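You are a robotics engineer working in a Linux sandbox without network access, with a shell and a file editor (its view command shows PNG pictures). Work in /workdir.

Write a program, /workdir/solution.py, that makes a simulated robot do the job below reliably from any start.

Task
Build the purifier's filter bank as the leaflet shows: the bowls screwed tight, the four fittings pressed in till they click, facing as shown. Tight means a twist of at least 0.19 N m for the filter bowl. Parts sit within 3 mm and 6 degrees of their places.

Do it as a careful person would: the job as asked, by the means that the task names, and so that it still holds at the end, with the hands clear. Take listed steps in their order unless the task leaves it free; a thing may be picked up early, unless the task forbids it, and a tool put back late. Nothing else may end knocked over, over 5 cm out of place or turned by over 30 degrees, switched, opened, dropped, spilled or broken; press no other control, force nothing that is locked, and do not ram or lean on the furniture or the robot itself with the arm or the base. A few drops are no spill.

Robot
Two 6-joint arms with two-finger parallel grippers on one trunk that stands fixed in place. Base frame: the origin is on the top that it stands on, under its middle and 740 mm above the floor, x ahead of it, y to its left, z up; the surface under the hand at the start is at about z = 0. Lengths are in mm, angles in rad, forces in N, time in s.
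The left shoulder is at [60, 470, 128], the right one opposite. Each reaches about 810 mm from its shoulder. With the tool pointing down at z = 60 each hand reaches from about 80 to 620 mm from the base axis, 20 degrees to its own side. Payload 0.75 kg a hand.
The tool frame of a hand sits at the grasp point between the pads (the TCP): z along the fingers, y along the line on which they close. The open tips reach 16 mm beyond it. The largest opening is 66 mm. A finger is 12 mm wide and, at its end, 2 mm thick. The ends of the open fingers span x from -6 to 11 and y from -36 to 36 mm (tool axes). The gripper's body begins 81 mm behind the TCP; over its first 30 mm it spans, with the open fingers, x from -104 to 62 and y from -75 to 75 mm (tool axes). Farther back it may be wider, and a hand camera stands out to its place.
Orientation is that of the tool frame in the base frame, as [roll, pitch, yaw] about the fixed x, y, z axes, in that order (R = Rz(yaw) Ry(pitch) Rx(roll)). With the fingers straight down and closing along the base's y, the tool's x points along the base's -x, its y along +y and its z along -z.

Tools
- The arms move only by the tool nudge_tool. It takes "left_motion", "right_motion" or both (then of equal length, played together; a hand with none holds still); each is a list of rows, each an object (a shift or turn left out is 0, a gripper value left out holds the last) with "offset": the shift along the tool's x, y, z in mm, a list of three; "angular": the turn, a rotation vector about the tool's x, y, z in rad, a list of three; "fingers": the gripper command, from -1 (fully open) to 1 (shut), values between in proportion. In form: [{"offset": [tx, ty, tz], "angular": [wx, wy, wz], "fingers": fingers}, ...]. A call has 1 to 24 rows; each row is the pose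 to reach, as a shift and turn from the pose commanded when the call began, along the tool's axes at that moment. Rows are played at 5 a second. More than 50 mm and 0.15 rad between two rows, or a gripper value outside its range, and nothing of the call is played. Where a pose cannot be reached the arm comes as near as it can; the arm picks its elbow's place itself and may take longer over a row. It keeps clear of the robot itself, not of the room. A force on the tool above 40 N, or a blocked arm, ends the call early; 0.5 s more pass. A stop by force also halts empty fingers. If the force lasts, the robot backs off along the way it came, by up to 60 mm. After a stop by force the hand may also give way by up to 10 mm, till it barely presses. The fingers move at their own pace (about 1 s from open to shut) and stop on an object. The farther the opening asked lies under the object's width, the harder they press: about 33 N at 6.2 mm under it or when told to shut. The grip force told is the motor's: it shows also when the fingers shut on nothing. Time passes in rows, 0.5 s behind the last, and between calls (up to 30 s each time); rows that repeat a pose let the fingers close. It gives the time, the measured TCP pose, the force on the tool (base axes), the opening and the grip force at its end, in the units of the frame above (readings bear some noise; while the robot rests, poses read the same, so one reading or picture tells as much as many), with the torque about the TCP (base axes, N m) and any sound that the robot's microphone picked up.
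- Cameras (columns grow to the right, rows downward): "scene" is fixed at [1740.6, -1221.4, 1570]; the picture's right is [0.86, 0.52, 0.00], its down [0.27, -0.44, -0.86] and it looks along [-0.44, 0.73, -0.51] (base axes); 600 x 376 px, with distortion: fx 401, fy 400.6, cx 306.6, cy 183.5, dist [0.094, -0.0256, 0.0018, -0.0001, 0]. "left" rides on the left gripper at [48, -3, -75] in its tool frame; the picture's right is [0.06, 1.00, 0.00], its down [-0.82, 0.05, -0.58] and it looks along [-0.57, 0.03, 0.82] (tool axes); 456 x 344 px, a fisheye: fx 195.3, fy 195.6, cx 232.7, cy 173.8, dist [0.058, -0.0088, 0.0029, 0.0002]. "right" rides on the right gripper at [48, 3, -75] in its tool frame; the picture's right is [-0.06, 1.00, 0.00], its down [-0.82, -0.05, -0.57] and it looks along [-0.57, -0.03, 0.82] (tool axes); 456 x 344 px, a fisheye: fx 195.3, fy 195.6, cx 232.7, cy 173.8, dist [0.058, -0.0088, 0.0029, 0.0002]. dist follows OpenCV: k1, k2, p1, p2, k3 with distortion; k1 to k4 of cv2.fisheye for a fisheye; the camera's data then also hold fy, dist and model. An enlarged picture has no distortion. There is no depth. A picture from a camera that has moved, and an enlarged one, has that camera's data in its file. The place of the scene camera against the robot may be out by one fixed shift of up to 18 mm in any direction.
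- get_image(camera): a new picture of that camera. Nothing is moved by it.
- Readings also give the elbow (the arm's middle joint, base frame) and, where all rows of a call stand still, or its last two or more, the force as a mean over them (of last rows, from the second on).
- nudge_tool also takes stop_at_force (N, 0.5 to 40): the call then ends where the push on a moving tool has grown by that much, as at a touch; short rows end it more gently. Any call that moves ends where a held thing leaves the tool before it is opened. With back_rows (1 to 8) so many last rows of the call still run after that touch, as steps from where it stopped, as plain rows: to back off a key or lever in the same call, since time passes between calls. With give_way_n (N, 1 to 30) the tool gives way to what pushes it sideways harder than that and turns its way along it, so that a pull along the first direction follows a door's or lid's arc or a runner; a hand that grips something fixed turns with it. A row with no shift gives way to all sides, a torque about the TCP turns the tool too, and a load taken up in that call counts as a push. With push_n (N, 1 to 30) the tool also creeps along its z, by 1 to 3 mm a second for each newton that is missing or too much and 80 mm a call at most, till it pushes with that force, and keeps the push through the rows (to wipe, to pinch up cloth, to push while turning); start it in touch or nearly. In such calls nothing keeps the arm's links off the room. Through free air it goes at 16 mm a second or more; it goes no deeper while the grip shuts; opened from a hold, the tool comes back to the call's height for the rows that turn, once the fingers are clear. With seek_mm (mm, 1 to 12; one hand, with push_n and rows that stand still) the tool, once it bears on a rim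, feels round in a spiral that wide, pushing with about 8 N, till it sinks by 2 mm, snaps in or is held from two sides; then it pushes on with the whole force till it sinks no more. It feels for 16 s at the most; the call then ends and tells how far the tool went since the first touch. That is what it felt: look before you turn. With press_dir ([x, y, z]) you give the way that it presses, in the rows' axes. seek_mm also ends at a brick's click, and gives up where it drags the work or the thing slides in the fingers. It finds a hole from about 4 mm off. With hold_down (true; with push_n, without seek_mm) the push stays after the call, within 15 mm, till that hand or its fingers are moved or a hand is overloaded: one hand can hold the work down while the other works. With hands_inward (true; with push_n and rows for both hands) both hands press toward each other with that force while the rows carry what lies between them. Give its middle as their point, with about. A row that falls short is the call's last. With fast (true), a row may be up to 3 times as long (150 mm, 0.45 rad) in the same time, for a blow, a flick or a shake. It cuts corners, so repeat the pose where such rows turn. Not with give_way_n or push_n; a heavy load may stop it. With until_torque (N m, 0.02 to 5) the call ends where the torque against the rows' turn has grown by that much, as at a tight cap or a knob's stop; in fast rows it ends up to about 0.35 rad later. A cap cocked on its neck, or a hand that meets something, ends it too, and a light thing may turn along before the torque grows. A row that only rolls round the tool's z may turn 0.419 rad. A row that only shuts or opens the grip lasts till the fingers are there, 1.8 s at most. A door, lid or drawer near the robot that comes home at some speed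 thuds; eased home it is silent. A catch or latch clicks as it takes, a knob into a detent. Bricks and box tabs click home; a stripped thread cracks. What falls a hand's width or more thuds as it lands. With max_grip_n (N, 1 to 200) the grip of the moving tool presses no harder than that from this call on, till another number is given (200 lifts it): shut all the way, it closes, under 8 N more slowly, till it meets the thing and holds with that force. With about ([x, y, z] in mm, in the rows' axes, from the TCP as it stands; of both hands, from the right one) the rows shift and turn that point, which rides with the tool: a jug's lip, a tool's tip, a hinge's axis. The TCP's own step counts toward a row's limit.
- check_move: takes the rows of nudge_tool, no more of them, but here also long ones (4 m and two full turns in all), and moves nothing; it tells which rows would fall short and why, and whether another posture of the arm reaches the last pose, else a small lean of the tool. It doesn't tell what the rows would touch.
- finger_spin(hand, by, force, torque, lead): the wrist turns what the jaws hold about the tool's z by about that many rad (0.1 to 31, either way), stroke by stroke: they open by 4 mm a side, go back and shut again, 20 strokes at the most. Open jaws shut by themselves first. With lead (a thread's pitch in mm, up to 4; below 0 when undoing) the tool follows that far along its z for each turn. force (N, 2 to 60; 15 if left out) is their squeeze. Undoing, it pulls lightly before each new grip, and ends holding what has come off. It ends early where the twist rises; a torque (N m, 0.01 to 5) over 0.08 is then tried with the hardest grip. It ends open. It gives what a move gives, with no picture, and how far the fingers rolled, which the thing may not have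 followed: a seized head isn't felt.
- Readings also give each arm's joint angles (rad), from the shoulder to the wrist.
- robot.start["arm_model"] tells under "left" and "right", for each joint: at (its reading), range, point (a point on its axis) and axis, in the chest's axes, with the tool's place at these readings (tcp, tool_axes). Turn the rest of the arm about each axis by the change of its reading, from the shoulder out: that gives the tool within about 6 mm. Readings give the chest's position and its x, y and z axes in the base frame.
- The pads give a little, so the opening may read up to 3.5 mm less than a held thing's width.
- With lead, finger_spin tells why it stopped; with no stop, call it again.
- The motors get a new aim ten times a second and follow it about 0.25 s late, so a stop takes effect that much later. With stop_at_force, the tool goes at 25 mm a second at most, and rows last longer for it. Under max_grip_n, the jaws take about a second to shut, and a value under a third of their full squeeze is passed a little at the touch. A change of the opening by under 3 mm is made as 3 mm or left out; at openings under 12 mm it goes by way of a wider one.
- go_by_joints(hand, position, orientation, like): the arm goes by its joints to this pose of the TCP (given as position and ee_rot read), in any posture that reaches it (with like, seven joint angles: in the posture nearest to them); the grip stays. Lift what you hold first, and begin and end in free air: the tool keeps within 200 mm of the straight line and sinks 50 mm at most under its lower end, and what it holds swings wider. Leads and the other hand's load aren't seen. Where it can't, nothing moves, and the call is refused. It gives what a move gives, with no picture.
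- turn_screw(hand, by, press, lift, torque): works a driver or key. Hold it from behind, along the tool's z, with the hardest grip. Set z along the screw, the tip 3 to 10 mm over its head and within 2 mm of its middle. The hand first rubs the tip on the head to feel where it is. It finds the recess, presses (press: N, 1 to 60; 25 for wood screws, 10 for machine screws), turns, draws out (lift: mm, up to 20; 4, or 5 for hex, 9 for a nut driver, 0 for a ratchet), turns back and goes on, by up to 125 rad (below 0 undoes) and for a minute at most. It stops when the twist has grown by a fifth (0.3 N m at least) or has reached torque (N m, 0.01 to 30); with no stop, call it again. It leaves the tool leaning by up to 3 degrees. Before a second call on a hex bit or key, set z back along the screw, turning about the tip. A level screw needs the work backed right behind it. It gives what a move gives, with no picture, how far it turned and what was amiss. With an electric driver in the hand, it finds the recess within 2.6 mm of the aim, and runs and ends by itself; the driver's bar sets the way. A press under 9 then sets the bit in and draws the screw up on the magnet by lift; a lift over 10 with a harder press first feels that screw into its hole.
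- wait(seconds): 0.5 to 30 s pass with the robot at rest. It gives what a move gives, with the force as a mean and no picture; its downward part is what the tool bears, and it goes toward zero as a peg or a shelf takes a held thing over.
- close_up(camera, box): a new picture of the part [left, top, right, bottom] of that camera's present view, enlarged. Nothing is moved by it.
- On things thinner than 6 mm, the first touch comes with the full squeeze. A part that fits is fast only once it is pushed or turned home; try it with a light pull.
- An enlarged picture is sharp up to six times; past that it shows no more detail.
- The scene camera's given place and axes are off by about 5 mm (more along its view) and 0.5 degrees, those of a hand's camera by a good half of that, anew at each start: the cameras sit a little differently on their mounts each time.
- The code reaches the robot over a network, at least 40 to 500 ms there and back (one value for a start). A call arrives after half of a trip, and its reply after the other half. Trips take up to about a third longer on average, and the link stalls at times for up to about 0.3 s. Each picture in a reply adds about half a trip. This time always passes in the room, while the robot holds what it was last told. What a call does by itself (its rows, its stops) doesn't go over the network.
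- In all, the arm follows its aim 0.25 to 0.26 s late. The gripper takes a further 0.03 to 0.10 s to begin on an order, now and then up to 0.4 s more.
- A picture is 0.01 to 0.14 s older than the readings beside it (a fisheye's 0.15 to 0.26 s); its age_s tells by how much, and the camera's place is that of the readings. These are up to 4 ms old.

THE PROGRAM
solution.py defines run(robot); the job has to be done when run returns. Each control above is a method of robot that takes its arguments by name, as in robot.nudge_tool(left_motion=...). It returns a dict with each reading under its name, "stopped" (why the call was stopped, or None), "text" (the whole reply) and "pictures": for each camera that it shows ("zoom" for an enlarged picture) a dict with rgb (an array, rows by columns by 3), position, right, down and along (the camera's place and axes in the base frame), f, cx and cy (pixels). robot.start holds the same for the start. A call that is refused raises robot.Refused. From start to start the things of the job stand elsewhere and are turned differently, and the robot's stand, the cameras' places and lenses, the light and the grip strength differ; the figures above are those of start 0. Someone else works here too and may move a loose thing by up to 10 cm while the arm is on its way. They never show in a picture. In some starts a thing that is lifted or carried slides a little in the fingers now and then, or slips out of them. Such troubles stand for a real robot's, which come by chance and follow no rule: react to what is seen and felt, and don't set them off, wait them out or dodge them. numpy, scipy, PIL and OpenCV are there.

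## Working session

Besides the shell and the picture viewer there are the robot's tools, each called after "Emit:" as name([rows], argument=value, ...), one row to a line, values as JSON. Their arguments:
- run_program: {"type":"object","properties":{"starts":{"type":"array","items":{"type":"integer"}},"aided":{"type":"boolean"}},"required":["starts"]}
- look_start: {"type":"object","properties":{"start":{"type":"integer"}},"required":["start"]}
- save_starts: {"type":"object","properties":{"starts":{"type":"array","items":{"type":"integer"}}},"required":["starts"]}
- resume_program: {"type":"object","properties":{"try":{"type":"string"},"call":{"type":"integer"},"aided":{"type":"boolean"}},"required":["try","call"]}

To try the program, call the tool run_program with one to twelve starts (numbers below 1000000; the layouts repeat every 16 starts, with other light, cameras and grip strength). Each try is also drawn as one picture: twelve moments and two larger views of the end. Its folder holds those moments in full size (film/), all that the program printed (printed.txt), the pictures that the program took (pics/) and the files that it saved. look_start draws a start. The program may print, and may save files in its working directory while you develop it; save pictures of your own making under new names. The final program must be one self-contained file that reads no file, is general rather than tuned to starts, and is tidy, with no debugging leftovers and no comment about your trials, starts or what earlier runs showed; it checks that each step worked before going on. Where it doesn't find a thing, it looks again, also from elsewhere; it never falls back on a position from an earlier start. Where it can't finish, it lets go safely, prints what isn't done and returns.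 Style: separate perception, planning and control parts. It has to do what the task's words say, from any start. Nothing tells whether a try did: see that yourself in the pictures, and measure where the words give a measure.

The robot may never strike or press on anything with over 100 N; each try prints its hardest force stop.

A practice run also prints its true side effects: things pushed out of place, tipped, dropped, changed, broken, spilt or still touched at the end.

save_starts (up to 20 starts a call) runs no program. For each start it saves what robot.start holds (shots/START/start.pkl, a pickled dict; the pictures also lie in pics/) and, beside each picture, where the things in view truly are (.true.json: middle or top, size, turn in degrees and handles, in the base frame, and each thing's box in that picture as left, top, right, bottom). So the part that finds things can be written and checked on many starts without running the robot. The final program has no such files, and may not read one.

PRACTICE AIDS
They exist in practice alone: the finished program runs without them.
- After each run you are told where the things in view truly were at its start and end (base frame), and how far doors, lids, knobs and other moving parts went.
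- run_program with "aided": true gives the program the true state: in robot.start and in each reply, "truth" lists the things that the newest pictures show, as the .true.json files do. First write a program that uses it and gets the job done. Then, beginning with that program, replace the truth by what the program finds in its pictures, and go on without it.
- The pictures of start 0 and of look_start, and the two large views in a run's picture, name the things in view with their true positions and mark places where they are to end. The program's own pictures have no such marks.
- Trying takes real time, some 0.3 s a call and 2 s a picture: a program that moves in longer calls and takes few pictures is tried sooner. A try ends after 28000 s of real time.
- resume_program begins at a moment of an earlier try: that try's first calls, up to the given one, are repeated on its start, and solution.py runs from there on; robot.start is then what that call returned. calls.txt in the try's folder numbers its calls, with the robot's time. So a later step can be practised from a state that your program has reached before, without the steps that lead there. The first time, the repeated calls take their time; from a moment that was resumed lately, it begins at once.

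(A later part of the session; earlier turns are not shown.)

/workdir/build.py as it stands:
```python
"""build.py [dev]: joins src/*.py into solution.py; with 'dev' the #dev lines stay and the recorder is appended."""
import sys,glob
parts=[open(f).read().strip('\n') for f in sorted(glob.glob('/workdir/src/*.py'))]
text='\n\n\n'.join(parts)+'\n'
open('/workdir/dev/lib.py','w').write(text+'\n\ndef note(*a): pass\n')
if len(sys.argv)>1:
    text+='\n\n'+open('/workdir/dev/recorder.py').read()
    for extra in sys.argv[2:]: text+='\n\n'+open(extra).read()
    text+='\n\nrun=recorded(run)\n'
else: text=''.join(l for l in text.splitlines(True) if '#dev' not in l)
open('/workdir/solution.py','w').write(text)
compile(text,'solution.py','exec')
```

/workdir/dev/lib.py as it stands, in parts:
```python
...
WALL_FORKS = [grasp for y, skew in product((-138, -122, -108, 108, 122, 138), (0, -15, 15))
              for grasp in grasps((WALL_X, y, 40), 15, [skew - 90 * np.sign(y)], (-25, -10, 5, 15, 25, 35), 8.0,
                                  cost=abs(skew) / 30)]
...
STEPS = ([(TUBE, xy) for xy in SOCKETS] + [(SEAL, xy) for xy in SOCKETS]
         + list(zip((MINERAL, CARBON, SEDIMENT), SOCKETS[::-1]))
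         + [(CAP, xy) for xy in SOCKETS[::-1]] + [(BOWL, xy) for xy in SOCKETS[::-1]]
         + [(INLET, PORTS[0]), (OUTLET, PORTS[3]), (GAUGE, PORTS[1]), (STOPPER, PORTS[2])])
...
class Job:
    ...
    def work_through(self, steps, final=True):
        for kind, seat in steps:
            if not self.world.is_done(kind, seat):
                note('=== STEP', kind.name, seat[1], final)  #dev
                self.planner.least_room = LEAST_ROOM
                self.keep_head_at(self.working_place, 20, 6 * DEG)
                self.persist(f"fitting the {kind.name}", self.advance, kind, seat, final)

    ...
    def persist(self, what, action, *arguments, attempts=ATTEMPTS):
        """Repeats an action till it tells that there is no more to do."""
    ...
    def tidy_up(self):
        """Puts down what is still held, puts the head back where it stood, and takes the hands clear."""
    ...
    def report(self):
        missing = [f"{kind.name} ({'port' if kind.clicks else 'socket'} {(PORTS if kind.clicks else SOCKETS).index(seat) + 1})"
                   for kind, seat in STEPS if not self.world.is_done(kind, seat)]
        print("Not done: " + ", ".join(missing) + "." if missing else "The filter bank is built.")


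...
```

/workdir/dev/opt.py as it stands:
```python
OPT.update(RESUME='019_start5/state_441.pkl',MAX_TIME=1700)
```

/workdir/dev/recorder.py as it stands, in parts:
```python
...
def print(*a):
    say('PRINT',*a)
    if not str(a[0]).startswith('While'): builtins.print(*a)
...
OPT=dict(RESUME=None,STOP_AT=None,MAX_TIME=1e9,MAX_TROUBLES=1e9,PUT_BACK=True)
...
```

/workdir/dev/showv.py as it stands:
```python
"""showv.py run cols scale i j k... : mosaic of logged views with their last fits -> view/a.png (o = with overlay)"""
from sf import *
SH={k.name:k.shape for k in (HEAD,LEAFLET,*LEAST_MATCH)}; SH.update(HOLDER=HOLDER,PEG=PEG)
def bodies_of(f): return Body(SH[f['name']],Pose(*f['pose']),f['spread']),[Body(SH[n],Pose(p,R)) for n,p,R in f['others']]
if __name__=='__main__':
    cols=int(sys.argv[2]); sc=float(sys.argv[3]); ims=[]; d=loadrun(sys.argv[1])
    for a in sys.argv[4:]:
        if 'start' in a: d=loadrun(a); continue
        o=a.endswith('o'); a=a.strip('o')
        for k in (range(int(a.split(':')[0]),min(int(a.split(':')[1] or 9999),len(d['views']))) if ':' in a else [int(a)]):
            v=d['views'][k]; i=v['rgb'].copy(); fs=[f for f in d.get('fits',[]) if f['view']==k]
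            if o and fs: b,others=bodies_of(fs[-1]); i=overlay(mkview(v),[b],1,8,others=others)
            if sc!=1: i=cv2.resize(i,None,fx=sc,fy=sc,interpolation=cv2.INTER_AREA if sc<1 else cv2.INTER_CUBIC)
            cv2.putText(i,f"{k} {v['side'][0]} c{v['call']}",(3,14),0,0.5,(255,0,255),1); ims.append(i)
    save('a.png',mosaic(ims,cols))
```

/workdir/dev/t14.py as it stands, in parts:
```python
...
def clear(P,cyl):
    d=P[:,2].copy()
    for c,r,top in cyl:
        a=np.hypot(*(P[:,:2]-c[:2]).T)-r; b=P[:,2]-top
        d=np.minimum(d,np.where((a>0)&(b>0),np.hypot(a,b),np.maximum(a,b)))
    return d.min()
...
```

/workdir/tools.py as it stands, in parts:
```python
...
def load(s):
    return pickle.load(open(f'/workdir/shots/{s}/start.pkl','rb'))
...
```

```bash
cd /workdir; cat > dev/x_end.py <<'E'
def experiment(j):
    try: j.work_through(STEPS[12:]); j.persist('checking',j.inspect); j.work_through(STEPS[12:])
    except (Trouble,Hopeless) as t: print(f'Giving up: {t}.')
    WALL_FORKS.clear(); j.tidy_up(); j.report()
OPT.update(RESUME='015_start5/state_238.pkl',EXPERIMENT=experiment)
E
python3 build.py dev dev/x_end.py
```

```text
(no output)
```

Emit:
resume_program(try="015_start5", call=238, aided=true)

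```text
start 5: the program ran to its end; ended at 850 s after 336 calls; force stops 0; side effects: none; picture: runs/023_start5/film.png
truly, at the start (base frame, mm): filter head middle [461.0, -27.0, 24.0], turned 101.0 degrees; core tube middle [435.0, 218.0, 52.0], turned 86.0 degrees; rubber seal middle [515.0, 212.0, 9.0], turned 86.0 degrees; sediment cartridge middle [522.0, -255.0, 44.0], turned 90.0 degrees; end cap middle [600.0, -415.0, 11.0], turned 90.0 degrees; core tube middle [441.0, 298.0, 52.0], turned 86.0 degrees; rubber seal middle [521.0, 292.0, 9.0], turned 86.0 degrees; carbon cartridge middle [522.0, -415.0, 44.0], turned 90.0 degrees; end cap middle [600.0, -335.0, 11.0], turned 90.0 degrees; core tube middle [447.0, 378.0, 52.0], turned 86.0 degrees; rubber seal middle [527.0, 372.0, 9.0], turned 86.0 degrees; mineral cartridge middle [522.0, -335.0, 44.0], turned 90.0 degrees; end cap middle [600.0, -255.0, 11.0], turned 90.0 degrees; filter bowl middle [452.0, -431.0, 60.0], turned -104.0 degrees; filter bowl middle [435.0, -335.0, 60.0], turned 90.0 degrees; filter bowl middle [435.0, -255.0, 60.0], turned 90.0 degrees
truly, at the end (base frame, mm): filter head middle [429.0, -24.0, 24.0], turned 90.0 degrees; core tube middle [411.0, -107.0, 73.0], turned -15.0 degrees; rubber seal middle [513.0, 213.0, 9.0], turned 86.0 degrees; sediment cartridge middle [527.0, -255.0, 44.0], turned 82.0 degrees; end cap middle [600.0, -415.0, 11.0], turned 90.0 degrees; core tube middle [411.0, -25.0, 73.0], turned 25.0 degrees; rubber seal middle [519.0, 292.0, 9.0], turned 86.0 degrees; carbon cartridge middle [522.0, -415.0, 44.0], turned 90.0 degrees; end cap middle [600.0, -335.0, 11.0], turned 90.0 degrees; core tube middle [411.0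, 58.0, 73.0], turned 50.0 degrees; rubber seal middle [525.0, 372.0, 9.0], turned 86.0 degrees; mineral cartridge middle [522.0, -335.0, 44.0], turned 90.0 degrees; end cap middle [600.0, -255.0, 11.0], turned 90.0 degrees; filter bowl middle [411.0, -24.0, 81.0], turned 122.0 degrees; filter bowl middle [412.0, 58.0, 81.0], turned -45.0 degrees; filter bowl middle [520.0, -179.0, 34.0], turned 137.0 degrees
Giving up: fitting the filter bowl does not work out.
Not done: rubber seal (socket 1), rubber seal (socket 2), rubber seal (socket 3), mineral cartridge (socket 3), carbon cartridge (socket 2), sediment cartridge (socket 1), end cap (socket 3), end cap (socket 2), end cap (socket 1), filter bowl (socket 1), blue inlet elbow (port 1), yellow outlet elbow (port 4), pressure gauge (port 2), red stopper (port 3).
```

```bash
cd /workdir; grep -v -E "\] head |hover" runs/023_start5/out.txt | cut -c1-260 | head -150
```

```text
[1 361s] === STEP filter bowl 82.0 True
[1 361s] MOVE 1.7 right [ 437. -255.    4.] -> (-17.0, 82.0) hd/lean [-20, 45]
[4 368s] loose filter bowl 0 149 0.65 [1.3 0.2 0.5 0.1 0.1 0. ] match 0.42
[6 370s] loose filter bowl 1 156 0.64 [-0.1  0.1  0.1 -0.1 -0.4  0. ] match 0.42
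[9 375s]   at grasp [0.7 0.  0.2]
[10 376s]   gripped 51.7 33.3 [1.2 0.  1.1]
[12 378s] load filter bowl 2 128 0.6 [-0.2  0.1 -2.2  0.2  0.  -0.1] match 0.45
[13 381s] STOPPED nudge_tool stopped in row 6 (right hand): the held thing left the tool; the commanded pose is now the measured one
[13 381s] TEXT ['heard: thud', 'stopped in row 6 (right hand): the held thing left the tool; the commanded pose is now the measured one']
[13 381s] PRINT While fitting the filter bowl: stopped in row 6 (right hand): the held thing left the tool; the commanded pose is now the measured one.
[18 389s] found filter bowl 1 [((0.3), ([ 463., -171.,   28.]), (0.0))]
[18 389s] MOVE 1.7 right [ 436. -334.    4.] -> (-17.0, 82.0) hd/lean [-20, 45]
[20 395s] loose filter bowl 5 153 0.69 [ 2.  -0.3  0.8  0.4 -0.4  0. ] match 0.41
[22 397s] loose filter bowl 6 156 0.71 [-0.1 -0.3  0.1  0.  -0.1  0. ] match 0.43
[24 400s]   at grasp [-0.8 -0.2 -0.5]
[25 402s]   gripped 51.8 32.8 [ 1.1  0.1 -0.2]
[27 404s] load filter bowl 7 129 0.66 [0.2 0.3 0.  0.1 0.1 0. ] match 0.44
[29 408s] load filter bowl 8 134 0.6 [-0.9 -0.  -2.4 -0.  -0.3 -0. ] match 0.33
[32 410s] load filter bowl 10 130 0.62 [-0.  -0.   0.1  0.2 -0.2 -0. ] match 0.31
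[36 415s]   TRY filter bowl 0 1.2 [-0.3 -0.6 -8.1] F [4.8, 6.8, 0.3]
[38 417s] load filter bowl 12 130 0.62 [-0.1 -0.  -0.1  0.1 -0.2 -0. ] match 0.38
[44 423s]   TRY filter bowl 0 1.2 [ 0.6  0.4 -4.6] F [-1.1, -1.7, 6.5]
[45 424s]   low 30.0 [ 1.7  0.4 35.4] F [-1.8, -0.6, 8.5]
[50 429s] seated filter bowl 15 150 0.54 [-0.1 -0.  31.6] [-0.7 -0.5] yaw 40.0 match 0.32
[50 429s] stroke left 15 130
[65 455s]   turned 130 [0.07, 0.09, 0.18, -0.05] 51.5 head [429.8 -29.4] -0.1
[77 474s]   turned 260 [-0.02, 0.01, -0.0, 0.0] 52.9 head [429.8 -29.5] -0.0
[88 493s]   turned 390 [-0.06, -0.01, 0.03, 0.04] 52.7 head [429.5 -28.6] -0.0
[99 511s]   turned 520 [0.11, -0.03, -0.05, 0.01] 51.5 head [429.5 -28.7] 0.1
[111 531s]   turned 650 [0.02, 0.07, 0.09, -0.14] 52.9 head [429.7 -28. ] -0.1
[123 550s]   turned 780 [-0.01, -0.1, -0.05, 0.0] 52.7 head [429.8 -28. ] -0.2
[155 588s]   turned 910 [0.05, 0.04, -0.01, 0.0, 0.06, -0.01, -0.0, -0.02, 0.09, 0.09, 0.09, 0.03, 0.02, 0.03, 0.05, 0.0, 0.02, -0.02, -0.02, 0.02, 0.05, 0.08, 0.34] 51.5 head [429.4 -25.7] -0.4
[167 604s]   tight 920 [0.27, 0.59] [-0.2 -0.2]
[172 608s] seated filter bowl 30 164 0.53 [ 0.9  0.8 24.8] [0.5 0.1] yaw -0.0 match 0.5
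[172 608s] === STEP filter bowl 0.0 True
[172 608s] MOVE 0.7 right [ 454. -432.    4.] -> (-17.0, 0.0) hd/lean [-20, 35]
[175 616s] loose filter bowl 31 146 0.17 [ 3.4 11.8  0.5  0.   0.1  0. ] match 0.0
[176 616s] loose filter bowl 32 146 0.19 [ 3.2 11.8  1.8 -0.   0.1  0. ] match 0.0
[178 620s] loose filter bowl 33 174 0.18 [-0.  -0.1 -0.3 -0.5 -0.2 -0. ] match 0.04
[180 622s] loose filter bowl 34 175 0.09 [ 4.  -0.8 -0.3  0.4 -0.3 -0. ] match -0.0
[182 626s] loose filter bowl 35 172 0.16 [ 0.2  0.8 -0.6  0.2  0.1  0. ] match 0.01
[182 626s] PRINT While fitting the filter bowl: the filter bowl is not where it should be.
[186 631s] found filter bowl 1 [((0.5), ([ 452., -359.,    4.]), (1.0))]
[186 631s] MOVE 0.7 right [ 452. -359.    4.] -> (-17.0, 0.0) hd/lean [-10, 35]
[188 638s] loose filter bowl 38 142 0.61 [ 0.9  0.7  0.3  0.  -0.3  0. ] match 0.43
[190 640s] loose filter bowl 39 144 0.57 [ 0.1  0.4 -0.   0.3 -0.1 -0. ] match 0.41
[192 643s]   at grasp [-0.   0.6 -0.8]
[193 645s]   gripped 52.9 32.9 [ 0.7  0.3 -0.6]
[195 647s] load filter bowl 40 129 0.67 [-0.2  0.2 -0.7 -0.   0.1  0.1] match 0.47
[197 651s] load filter bowl 41 129 0.57 [-0.1 -0.3  0.1  0.4 -0.4 -0.2] match 0.32
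[200 653s] load filter bowl 43 128 0.63 [ 0.1  0.1 -0.2  0.   0.2  0. ] match 0.28
[206 660s]   TRY filter bowl 0 1.2 [ 0.5 -0.7 -4.3] F [2.9, 2.4, 1.7]
[208 662s] load filter bowl 45 129 0.6 [-0.1  0.2  0.1 -0.  -0.5  0.1] match 0.37
[214 669s]   TRY filter bowl 0 1.2 [ 1.2  0.3 -4.8] F [0.4, 0.6, 1.1]
[215 670s]   low 30.0 [ 1.7  0.4 33.1] F [-2.7, -3.1, 7.2]
[220 674s] seated filter bowl 48 145 0.51 [-0.2 -0.  34.4] [0.6 0.4] yaw 50.0 match 0.29
[220 674s] stroke right 22 120
[233 694s]   turned 120 [-0.01, -0.01, 0.13, -0.01] 52.7 head [430.1 -25.2] -0.5
[244 713s]   turned 240 [0.07, 0.06, -0.05, 0.07] 52.7 head [430.3 -24.8] -0.5
[253 730s]   turned 360 [0.07, 0.08, 0.08, 0.05] 52.7 head [429.9 -25.5] -0.5
[265 749s]   turned 480 [-0.04, -0.01, -0.04, 0.1] 52.7 head [430.3 -25. ] -0.5
[277 768s]   turned 600 [0.0, 0.09, -0.02, 0.16] 52.7 head [429.9 -24.9] -0.5
[287 786s]   turned 720 [0.03, 0.06, -0.05, 0.06] 52.7 head [429.7 -25.1] -0.4
[304 810s]   turned 840 [0.06, 0.02, 0.13, 0.15, 0.08, 0.15, 0.12, 0.08, 0.06, 0.01, -0.02] 52.9 head [430.2 -24.8] -0.6
[330 839s]   tight 920 [0.16, 0.11, 0.12, 0.07, 0.05, 0.07, 0.07, 0.1, 0.1, 0.03, 0.15, 0.24, 0.28, 0.32, 0.27, 0.8] [-0.7 -0.9 -0.5 -0.5 -0.5]
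[335 844s] seated filter bowl 64 157 0.62 [-0.1  0.  27.5] [-0.5 -0.3] yaw -0.0 match 0.46
[335 844s] === STEP filter bowl -82.0 True
[335 844s] PRINT While fitting the filter bowl: there is no way to get the filter bowl to its seat.
[335 844s] PRINT While fitting the filter bowl: there is no way to get the filter bowl to its seat.
[335 844s] PRINT While fitting the filter bowl: there is no way to get the filter bowl to its seat.
[335 844s] PRINT While fitting the filter bowl: there is no way to get the filter bowl to its seat.
[335 844s] PRINT While fitting the filter bowl: there is no way to get the filter bowl to its seat.
[335 844s] PRINT While fitting the filter bowl: there is no way to get the filter bowl to its seat.
[335 844s] PRINT While fitting the filter bowl: there is no way to get the filter bowl to its seat.
[335 844s] PRINT While fitting the filter bowl: there is no way to get the filter bowl to its seat.
[335 844s] PRINT While fitting the filter bowl: there is no way to get the filter bowl to its seat.
[335 844s] PRINT Giving up: fitting the filter bowl does not work out.
[335 844s] === STEP tidy
[335 844s] slide from [430.1 -24.6   0. ] -0.6 to [461.8 -27.9   0. ] 10.7
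[336 850s] PRINT Not done: rubber seal (socket 1), rubber seal (socket 2), rubber seal (socket 3), mineral cartridge (socket 3), carbon cartridge (socket 2), sediment cartridge (socket 1), end cap (socket 3), end cap (socket 2), end cap (socket 1), filter bowl
[336 850s] real time 1587 cpu 27 pictures 65
```

View /workdir/runs/023_start5/film.png

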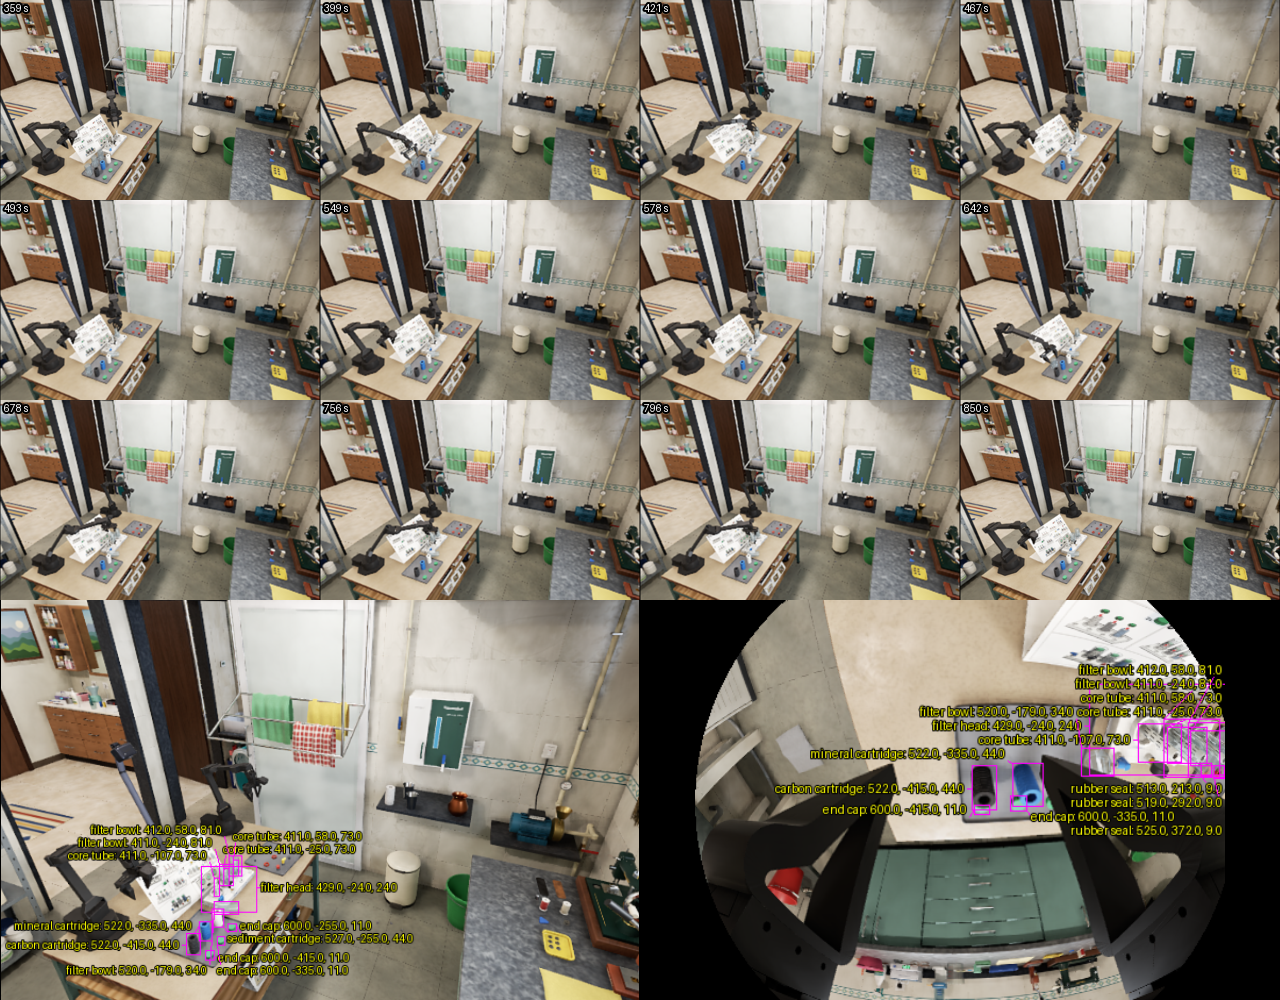

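```bash
cd /workdir; export OMP_NUM_THREADS=1; cat runs/021_start5/out.txt | head -14 | cut -c1-200; python3 - <<'E'
import pickle,numpy as np,sys
np.set_printoptions(suppress=True,precision=1,linewidth=200)
for run in ('023','021'):
  d=pickle.load(open(f'runs/{run}_start5/log.pkl','rb'))
  for i,(n,k,r,c,t) in enumerate(d['log'][8:19],9):
    if 'right_position' not in r: continue
    s='right'
    print(i,round(r['time'],1),n,len(k.get(s+'_motion',[])),'p',r[s+'_position'],r[s+'_ee_rot'],'open',r[s+'_grip_width'],r[s+'_finger_force'],'F',r[s+'_wrist_force'],r.get('heard'))
  for v in d['views'][:6]:
    print(v['call'],[(t['middle'],t.get('size')) for t in v['truth'] if t['name']=='filter bowl'])
E
grep -l "left the tool" runs/*/out.txt; grep -h "left the tool" runs/*/out.txt | grep STOPPED | cut -c1-100
```

```text
[1 361s] MOVE 0.0 right [ 454. -432.    4.] -> (-17.0, -82.0) hd/lean [0, 15]
[4 368s] loose filter bowl 0 166 0.65 [ 0.9  1.1  0.4 -0.1 -0.3  0. ] match 0.47
[6 370s] loose filter bowl 1 158 0.63 [-0.   0.1 -0.2 -0.  -0.3 -0. ] match 0.46
[8 373s]   at grasp [-0.4  0.2 -0.2]
[9 374s]   gripped 51.3 32.8 [-0.3  0.6 -1.1]
[11 376s] load filter bowl 2 124 0.65 [ 0.3  0.8 -0.8 -0.6 -0.2  0.1] match 0.42
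[12 379s] STOPPED nudge_tool stopped in row 5 (right hand): the held thing left the tool; the commanded pose is now the measured one
[12 379s] TEXT ['stopped in row 5 (right hand): the held thing left the tool; the commanded pose is now the measured one']
[12 379s] Traceback (most recent call last):
  File "solution.py", line 2527, in g
    if OPT.get('EXPERIMENT'): OPT['EXPERIMENT'](j)
                              ~~~~~~~~~~~~~~~~~^^^
  File "solution.py", line 2541, in experiment
    seat=SOCKETS[0]; j.advance(BOWL,seat,True); part=w.part_on(seat,BOWL)
9 374.7 nudge_tool 2 p [436.9, -256.2, 105.8] [-3.117, 0.787, 2.821] open 65.5 0.0 F [1.8, 1.7, -2.0] None
10 376.5 nudge_tool 2 p [437.4, -256.2, 106.7] [-3.124, 0.787, 2.813] open 51.7 33.3 F [2.5, 3.3, 0.4] None
11 378.2 nudge_tool 5 p [436.7, -256.6, 137.8] [-3.122, 0.785, 2.817] open 51.7 32.8 F [0.1, 0.7, -3.8] None
13 381.2 nudge_tool 14 p [443.9, -193.2, 236.9] [-3.105, 0.728, 3.052] open 0.0 25.3 F [-0.6, -1.4, -1.0] thud
14 384.5 nudge_tool 13 p [411.1, -236.0, 264.4] [-3.137, 0.185, -2.202] open 66.1 0.1 F [-0.5, 0.4, -2.4] None
15 385.4 go_by_joints 0 p [412.2, -235.6, 264.6] [-3.133, 0.192, -2.201] open 66.1 0.0 F [2.0, 3.0, 2.2] None
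17 388.7 nudge_tool 12 p [391.8, -200.5, 263.9] [3.054, 0.173, 2.775] open 66.1 0.0 F [-1.6, -1.4, -1.2] None
19 395.3 nudge_tool 9 p [397.9, -322.2, 146.2] [-3.135, 0.784, 2.8] open 66.1 0.0 F [3.1, 3.6, 0.3] None
runs/011_start0/out.txt
runs/014_start5/out.txt
runs/021_start5/out.txt
runs/023_start5/out.txt
[95] STOPPED nudge_tool stopped in row 4 (left hand): the held thing left the tool; the commanded po
[421 649s] STOPPED nudge_tool stopped in row 6 (left hand): the held thing left the tool; the comman
[12 379s] STOPPED nudge_tool stopped in row 5 (right hand): the held thing left the tool; the comman
[13 381s] STOPPED nudge_tool stopped in row 6 (right hand): the held thing left the tool; the commanTraceback (most recent call last):
  File "<stdin>", line 10, in <module>
KeyError: 'middle'
```

```bash
cd /workdir; cat src/35_search.py; python3 dev/showv.py 023_start5 2 1 3 4
```

```text
# --------------------------------------------------------------------------------------
# Searching pictures for things that rest on the table or a tray
# --------------------------------------------------------------------------------------


@dataclass
class Rest:
    """A way in which a thing rests, with the yaws and the step in mm by which it is searched."""

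    pose: Pose
    yaws: np.ndarray = field(default_factory=lambda: np.zeros(1))
    step: float = 3.0

    @property
    def yaw_step(self):
        return np.ptp(self.yaws[:2])


def ramp(value, low, high):
    return np.clip((value - low) / (high - low), 0, 1)


def colour_map(rgb, colour):
    """How well each pixel fits a colour, from 0 to 1."""
    r, g, b = np.moveaxis(np.log(cv2.GaussianBlur(rgb, (0, 0), 0.8) + 10), -1, 0)
    brightest, darkest = np.maximum(np.maximum(r, g), b), np.minimum(np.minimum(r, g), b)
    if colour == "red":
        return ramp(r - np.maximum(g, b), 0.3, 0.5)
    if colour == "green":
        return ramp(g - np.maximum(r, b), 0.03, 0.12)
    if colour == "blue":
        return ramp(b - r, 0.22, 0.4) * ramp(b - g, 0.0, 0.1)
    if colour == "yellow":
        return ramp(g - b, 0.33, 0.5) * ramp(np.abs(r - g - 0.15), 0.3, 0.18)
    plain = ramp(brightest - darkest, 0.4, 0.25)
    level = brightest - np.percentile(brightest, 75)
    if colour == "black":
        return plain * ramp(level, -0.45, -0.8)
    if colour == "white":
        return plain * ramp(darkest - np.percentile(brightest, 75), -0.45, -0.15)
    if colour == "clear":
        return ramp(r - b, 0.22, 0.08) * ramp(b - r, 0.4, 0.25) * ramp(level, -1.1, -0.7)
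    return plain * (0.5 + 0.5 * ramp(level, -1.0, -0.5))


class Clues:
    """A view's edges and colours, without what known things account for."""

    def __init__(self, view, known=()):
        self.view, self.free, self.maps = view, view.clear.copy(), {}
        smooth = cv2.GaussianBlur(view.rgb, (0, 0), 1.0)
        dx, dy = (cv2.Sobel(smooth, cv2.CV_32F, *order) for order in ((1, 0), (0, 1)))
        thin = cv2.Canny(dx.astype(np.int16), dy.astype(np.int16), 14, 26, L2gradient=True) > 0
        doubled = np.dstack([(dx * dx - dy * dy).sum(2), 2 * (dx * dy).sum(2)])
        strength = np.linalg.norm(doubled, axis=2)
        self.edges = (doubled * (thin / (strength + 1500))[..., None]).astype(np.float32)
        for body in known:
            self.explain(body)

    def explain(self, body):
        for corners in body.shape.hulls(1.5):
            self.view.cover(body.pose.at(corners), self.free)
        self.maps = {}

    def map(self, key):
        """A colour's map, or for a number the edges' directions spread by so many pixels. The
        last channel tells where the map counts."""
        if key not in self.maps:
            if isinstance(key, str):
                values = colour_map(self.view.rgb, key)[..., None]
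            else:
                values = cv2.GaussianBlur(self.edges, (0, 0), key) * key * 2.5
                values /= np.maximum(np.linalg.norm(values, axis=2, keepdims=True), 1)
            self.maps[key] = np.dstack([values * self.free[..., None], self.free]).astype(np.float32)
        return self.maps[key]

    def sample(self, key, pixels):
        grid = np.clip(pixels, -1e4, 1e4).astype(np.float32)
        return cv2.remap(self.map(key), grid, None, cv2.INTER_LINEAR, borderMode=cv2.BORDER_CONSTANT)

    def support(self, pixels, normals, spread):
        """For each row of pixels: the shares that lie on edges with these normals, and that count."""
        found = self.sample(float(np.clip(np.round(2 * spread) / 2, 1.5, 16)), pixels)
        x, y = normals.T
        return np.array([found[..., 0] * (x * x - y * y) + found[..., 1] * 2 * x * y, found[..., 2]]).mean(2)

    def support_at(self, points, tangents, shifts, blur):
        spread = blur * self.view.f / np.linalg.norm(points.mean(0) - self.view.pose.p)
        normals = edge_normals(self.view, points, tangents)
        return self.support(self.view.pixels(points + shifts[:, None]), normals, spread)


def match(clues, kind, pose, shifts, blur):
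    """How well a kind of thing, at a pose moved by each of some shifts, fits all views."""
    shape = kind.shape
    paint = pose.at(shape.paint) + shifts[:, None]
    samples = [clue.sample(kind.colour, clue.view.pixels(paint)).mean(1) for clue in clues]
    coloured, seen = np.sum(samples, axis=0).T
    score = ramp(coloured / (seen + 0.05), 0.2, 0.75)
    if score.max() < 0.2:
        return 0 * score
    clues = [clue for clue, sample in zip(clues, samples) if sample[:, 1].max() > 0]
    if shape.grain:
        met, seen = sum(clue.support_at(pose.at(shape.grain), pose.axis, shifts, 4.0) for clue in clues)
        score *= ramp(met / (seen + 0.2), 0.0, 0.35)
    total = 0
    for clue in clues:
        eye = pose.local(clue.view.pose.p)
        points, tangents = shape.edges(eye, shape.spacing)
        keep = ~shape.hides(points, eye, -0.25)
        total = total + clue.support_at(pose.at(points[keep]), tangents[keep] @ pose.R.T, shifts, blur)
    return score * total[0] / (total[1] + 0.4)


def level_grid(half, step):
    line = np.arange(-half, half + 1e-6, step)
    return np.stack(np.meshgrid(line, line, [0.0]), axis=-1).reshape(-1, 3)


def polish(clues, kind, pose, step, yaw_step):
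    """The best match near a pose, and the pose that gives it."""
    for scale in (1.0, 0.4):
        shifts, tried = level_grid(2 * step * scale, step * scale / 2), []
        for yaw in np.array([-0.6, -0.3, 0, 0.3, 0.6]) * yaw_step * scale if yaw_step else [0]:
            turned = pose.turned_about(pose.at(kind.middle), Z * yaw)
            scores = match(clues, kind, turned, shifts, max(1.2, step * scale * 0.6))
            tried.append((scores.max(), turned.shifted(shifts[scores.argmax()])))
        score, pose = max(tried, key=lambda pair: pair[0])
    return score, pose


def search(clues, kind, rests, area, count=1, least=0.2):
    """Up to so many things of a kind, in some rests within an area, as pairs of score and pose."""
    candidates = []
    for rest in rests:
        half = 7 * rest.step
        shifts = level_grid(half, rest.step)
        xs, ys = (np.arange(low + half, high + half, 2 * half + rest.step) for low, high in np.transpose(area))
        for yaw in rest.yaws:
            for middle in ((x, y, 0) for x in xs for y in ys):
                pose = upright(middle, yaw) @ rest.pose
                scores = match(clues, kind, pose, shifts, 0.6 * rest.step)
                candidates.append((scores.max(), pose.shifted(shifts[scores.argmax()]), rest))
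    candidates = sorted((c for c in candidates if c[0] > 0.4 * least), key=lambda c: -c[0])[:8 + 4 * count]
    found = []
    while len(found) < count and candidates:
        polished = [(*polish(clues, kind, pose, rest.step, rest.yaw_step), rest) for _, pose, rest in candidates]
        polished.sort(key=lambda c: -c[0])
        score, pose, _ = polished[0]
        if score < least:
            break
        found.append((score, pose))
        for clue in clues:
            clue.explain(Body(kind.shape, pose))
        candidates = [c for c in polished if c[0] > 0.7 * least
                      and np.linalg.norm(c[1].at(kind.middle) - pose.at(kind.middle)) > 1.8 * kind.radius]
    return found


def locate(view, body, others=()):
    """Tries a body all over its spread, and leaves it where its edges fit the picture best."""
    prior = body.pose
    points, tangents = visible_edges(view, body, others)
    if len(points) < 8:
        return Fit()
    pixels, normals = view.pixels(points), edge_normals(view, points, tangents)
    moves = np.array([(view.pixels(points + 0.01 * (twist[:3] + np.cross(twist[3:], points - prior.p))) - pixels)
                      / 0.01 for twist in body.spread.T])
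    _, sizes, ways = np.linalg.svd((moves * normals).sum(2).T / np.sqrt(len(points)), full_matrices=False)
    sizes, ways = sizes[:3], ways[:3]
    step = 1.5
    while np.prod(2 * np.floor(3 * sizes / step) + 1) > 9000:
        step *= 1.15
    lines = [np.arange(-count, count + 1) * step / size for size, count in zip(sizes, np.floor(3 * sizes / step))]
    weights = np.stack(np.meshgrid(*lines), axis=-1).reshape(-1, len(sizes)) @ ways
    weights = weights[np.linalg.norm(weights, axis=1) < 3.3]
    met, seen = Clues(view).support(pixels + np.tensordot(weights, moves, 1), normals, 1.2 * step)
    scores = met / (seen + 0.2) - 0.006 * (weights ** 2).sum(1)
    starts = [np.zeros(len(moves))]
    for _ in range(4):
        starts.append(weights[scores.argmax()])
        scores[np.linalg.norm((weights - starts[-1]) @ ways.T * sizes, axis=1) < 3 * step] = -9
    results = []
    for start in starts:
        body.pose = prior.twisted(body.spread @ start)
        fit = fit_body(view, body, others, (int(3 * step + 4), 6, 4, 3, 3), prior)
        results.append((fit.share * min(1, fit.count / len(points)) - 0.004 * fit.surprise, fit, body.pose))
    _, fit, body.pose = max(results, key=lambda result: result[0])
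    return fit
```

```bash
cd /workdir; export OMP_NUM_THREADS=1; python3 - <<'E'
import pickle,numpy as np,sys
d=pickle.load(open(f'runs/023_start5/log.pkl','rb'))
for v in d['views'][3:5]:
    for t in v['truth']:
        if t['name']=='filter bowl': print(v['call'],t)
E
python3 dev/showv.py 023_start5 2 1.4 3 4
```

```text
16 {'name': 'filter bowl', 'centre': [452.0, -431.0, 60.0], 'size': [58.0, 58.0, 112.0], 'yaw': -104.0, 'tilt': 0, 'foot_top_z': [4.0, 116.0]}
16 {'name': 'filter bowl', 'centre': [435.0, -335.0, 60.0], 'size': [58.0, 58.0, 112.0], 'yaw': 90.0, 'tilt': 0, 'foot_top_z': [4.0, 116.0]}
16 {'name': 'filter bowl', 'centre': [523.0, -183.0, 35.0], 'size': [58.0, 58.0, 112.0], 'yaw': 131.0, 'tilt': 99, 'foot_top_z': [-14.0, 84.0]}
18 {'name': 'filter bowl', 'centre': [452.0, -431.0, 60.0], 'size': [58.0, 58.0, 112.0], 'yaw': -104.0, 'tilt': 0, 'foot_top_z': [4.0, 116.0]}
18 {'name': 'filter bowl', 'centre': [435.0, -335.0, 60.0], 'size': [58.0, 58.0, 112.0], 'yaw': 90.0, 'tilt': 0, 'foot_top_z': [4.0, 116.0]}
18 {'name': 'filter bowl', 'centre': [523.0, -183.0, 35.0], 'size': [58.0, 58.0, 112.0], 'yaw': 131.0, 'tilt': 99, 'foot_top_z': [-14.0, 84.0]}
```

View /workdir/view/a.png

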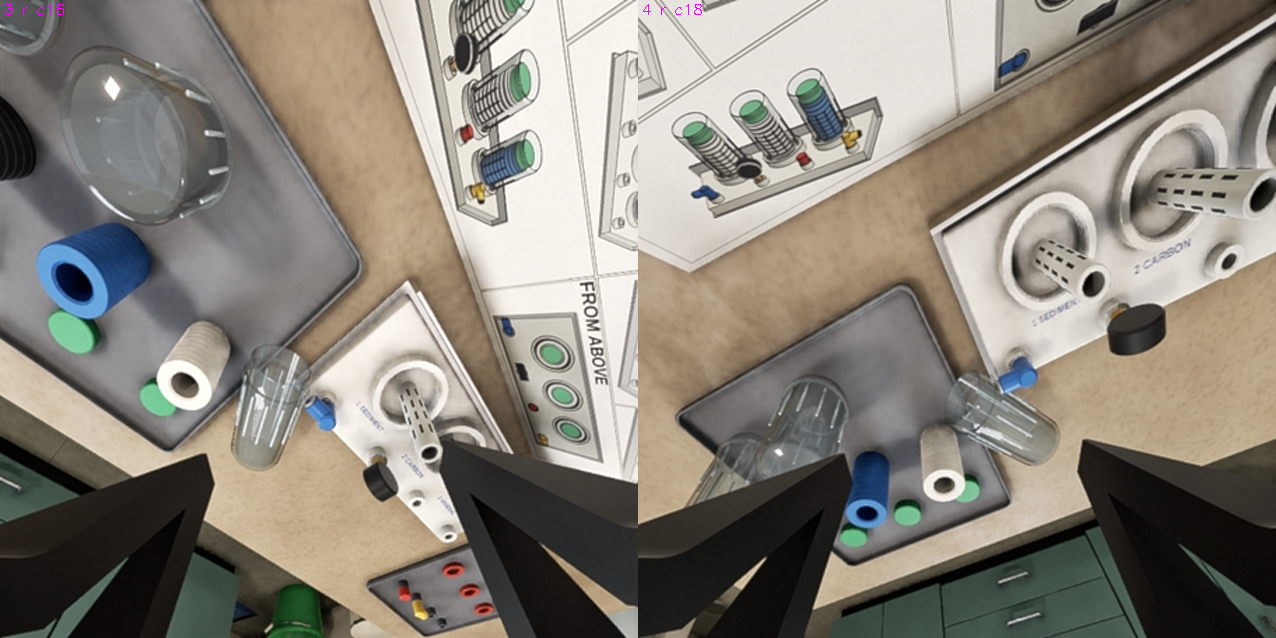

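```bash
cd /workdir; echo "OPT.update(MAX_TIME=2300)" > dev/opt.py; python3 build.py dev dev/opt.py
```

```text
(no output)
```

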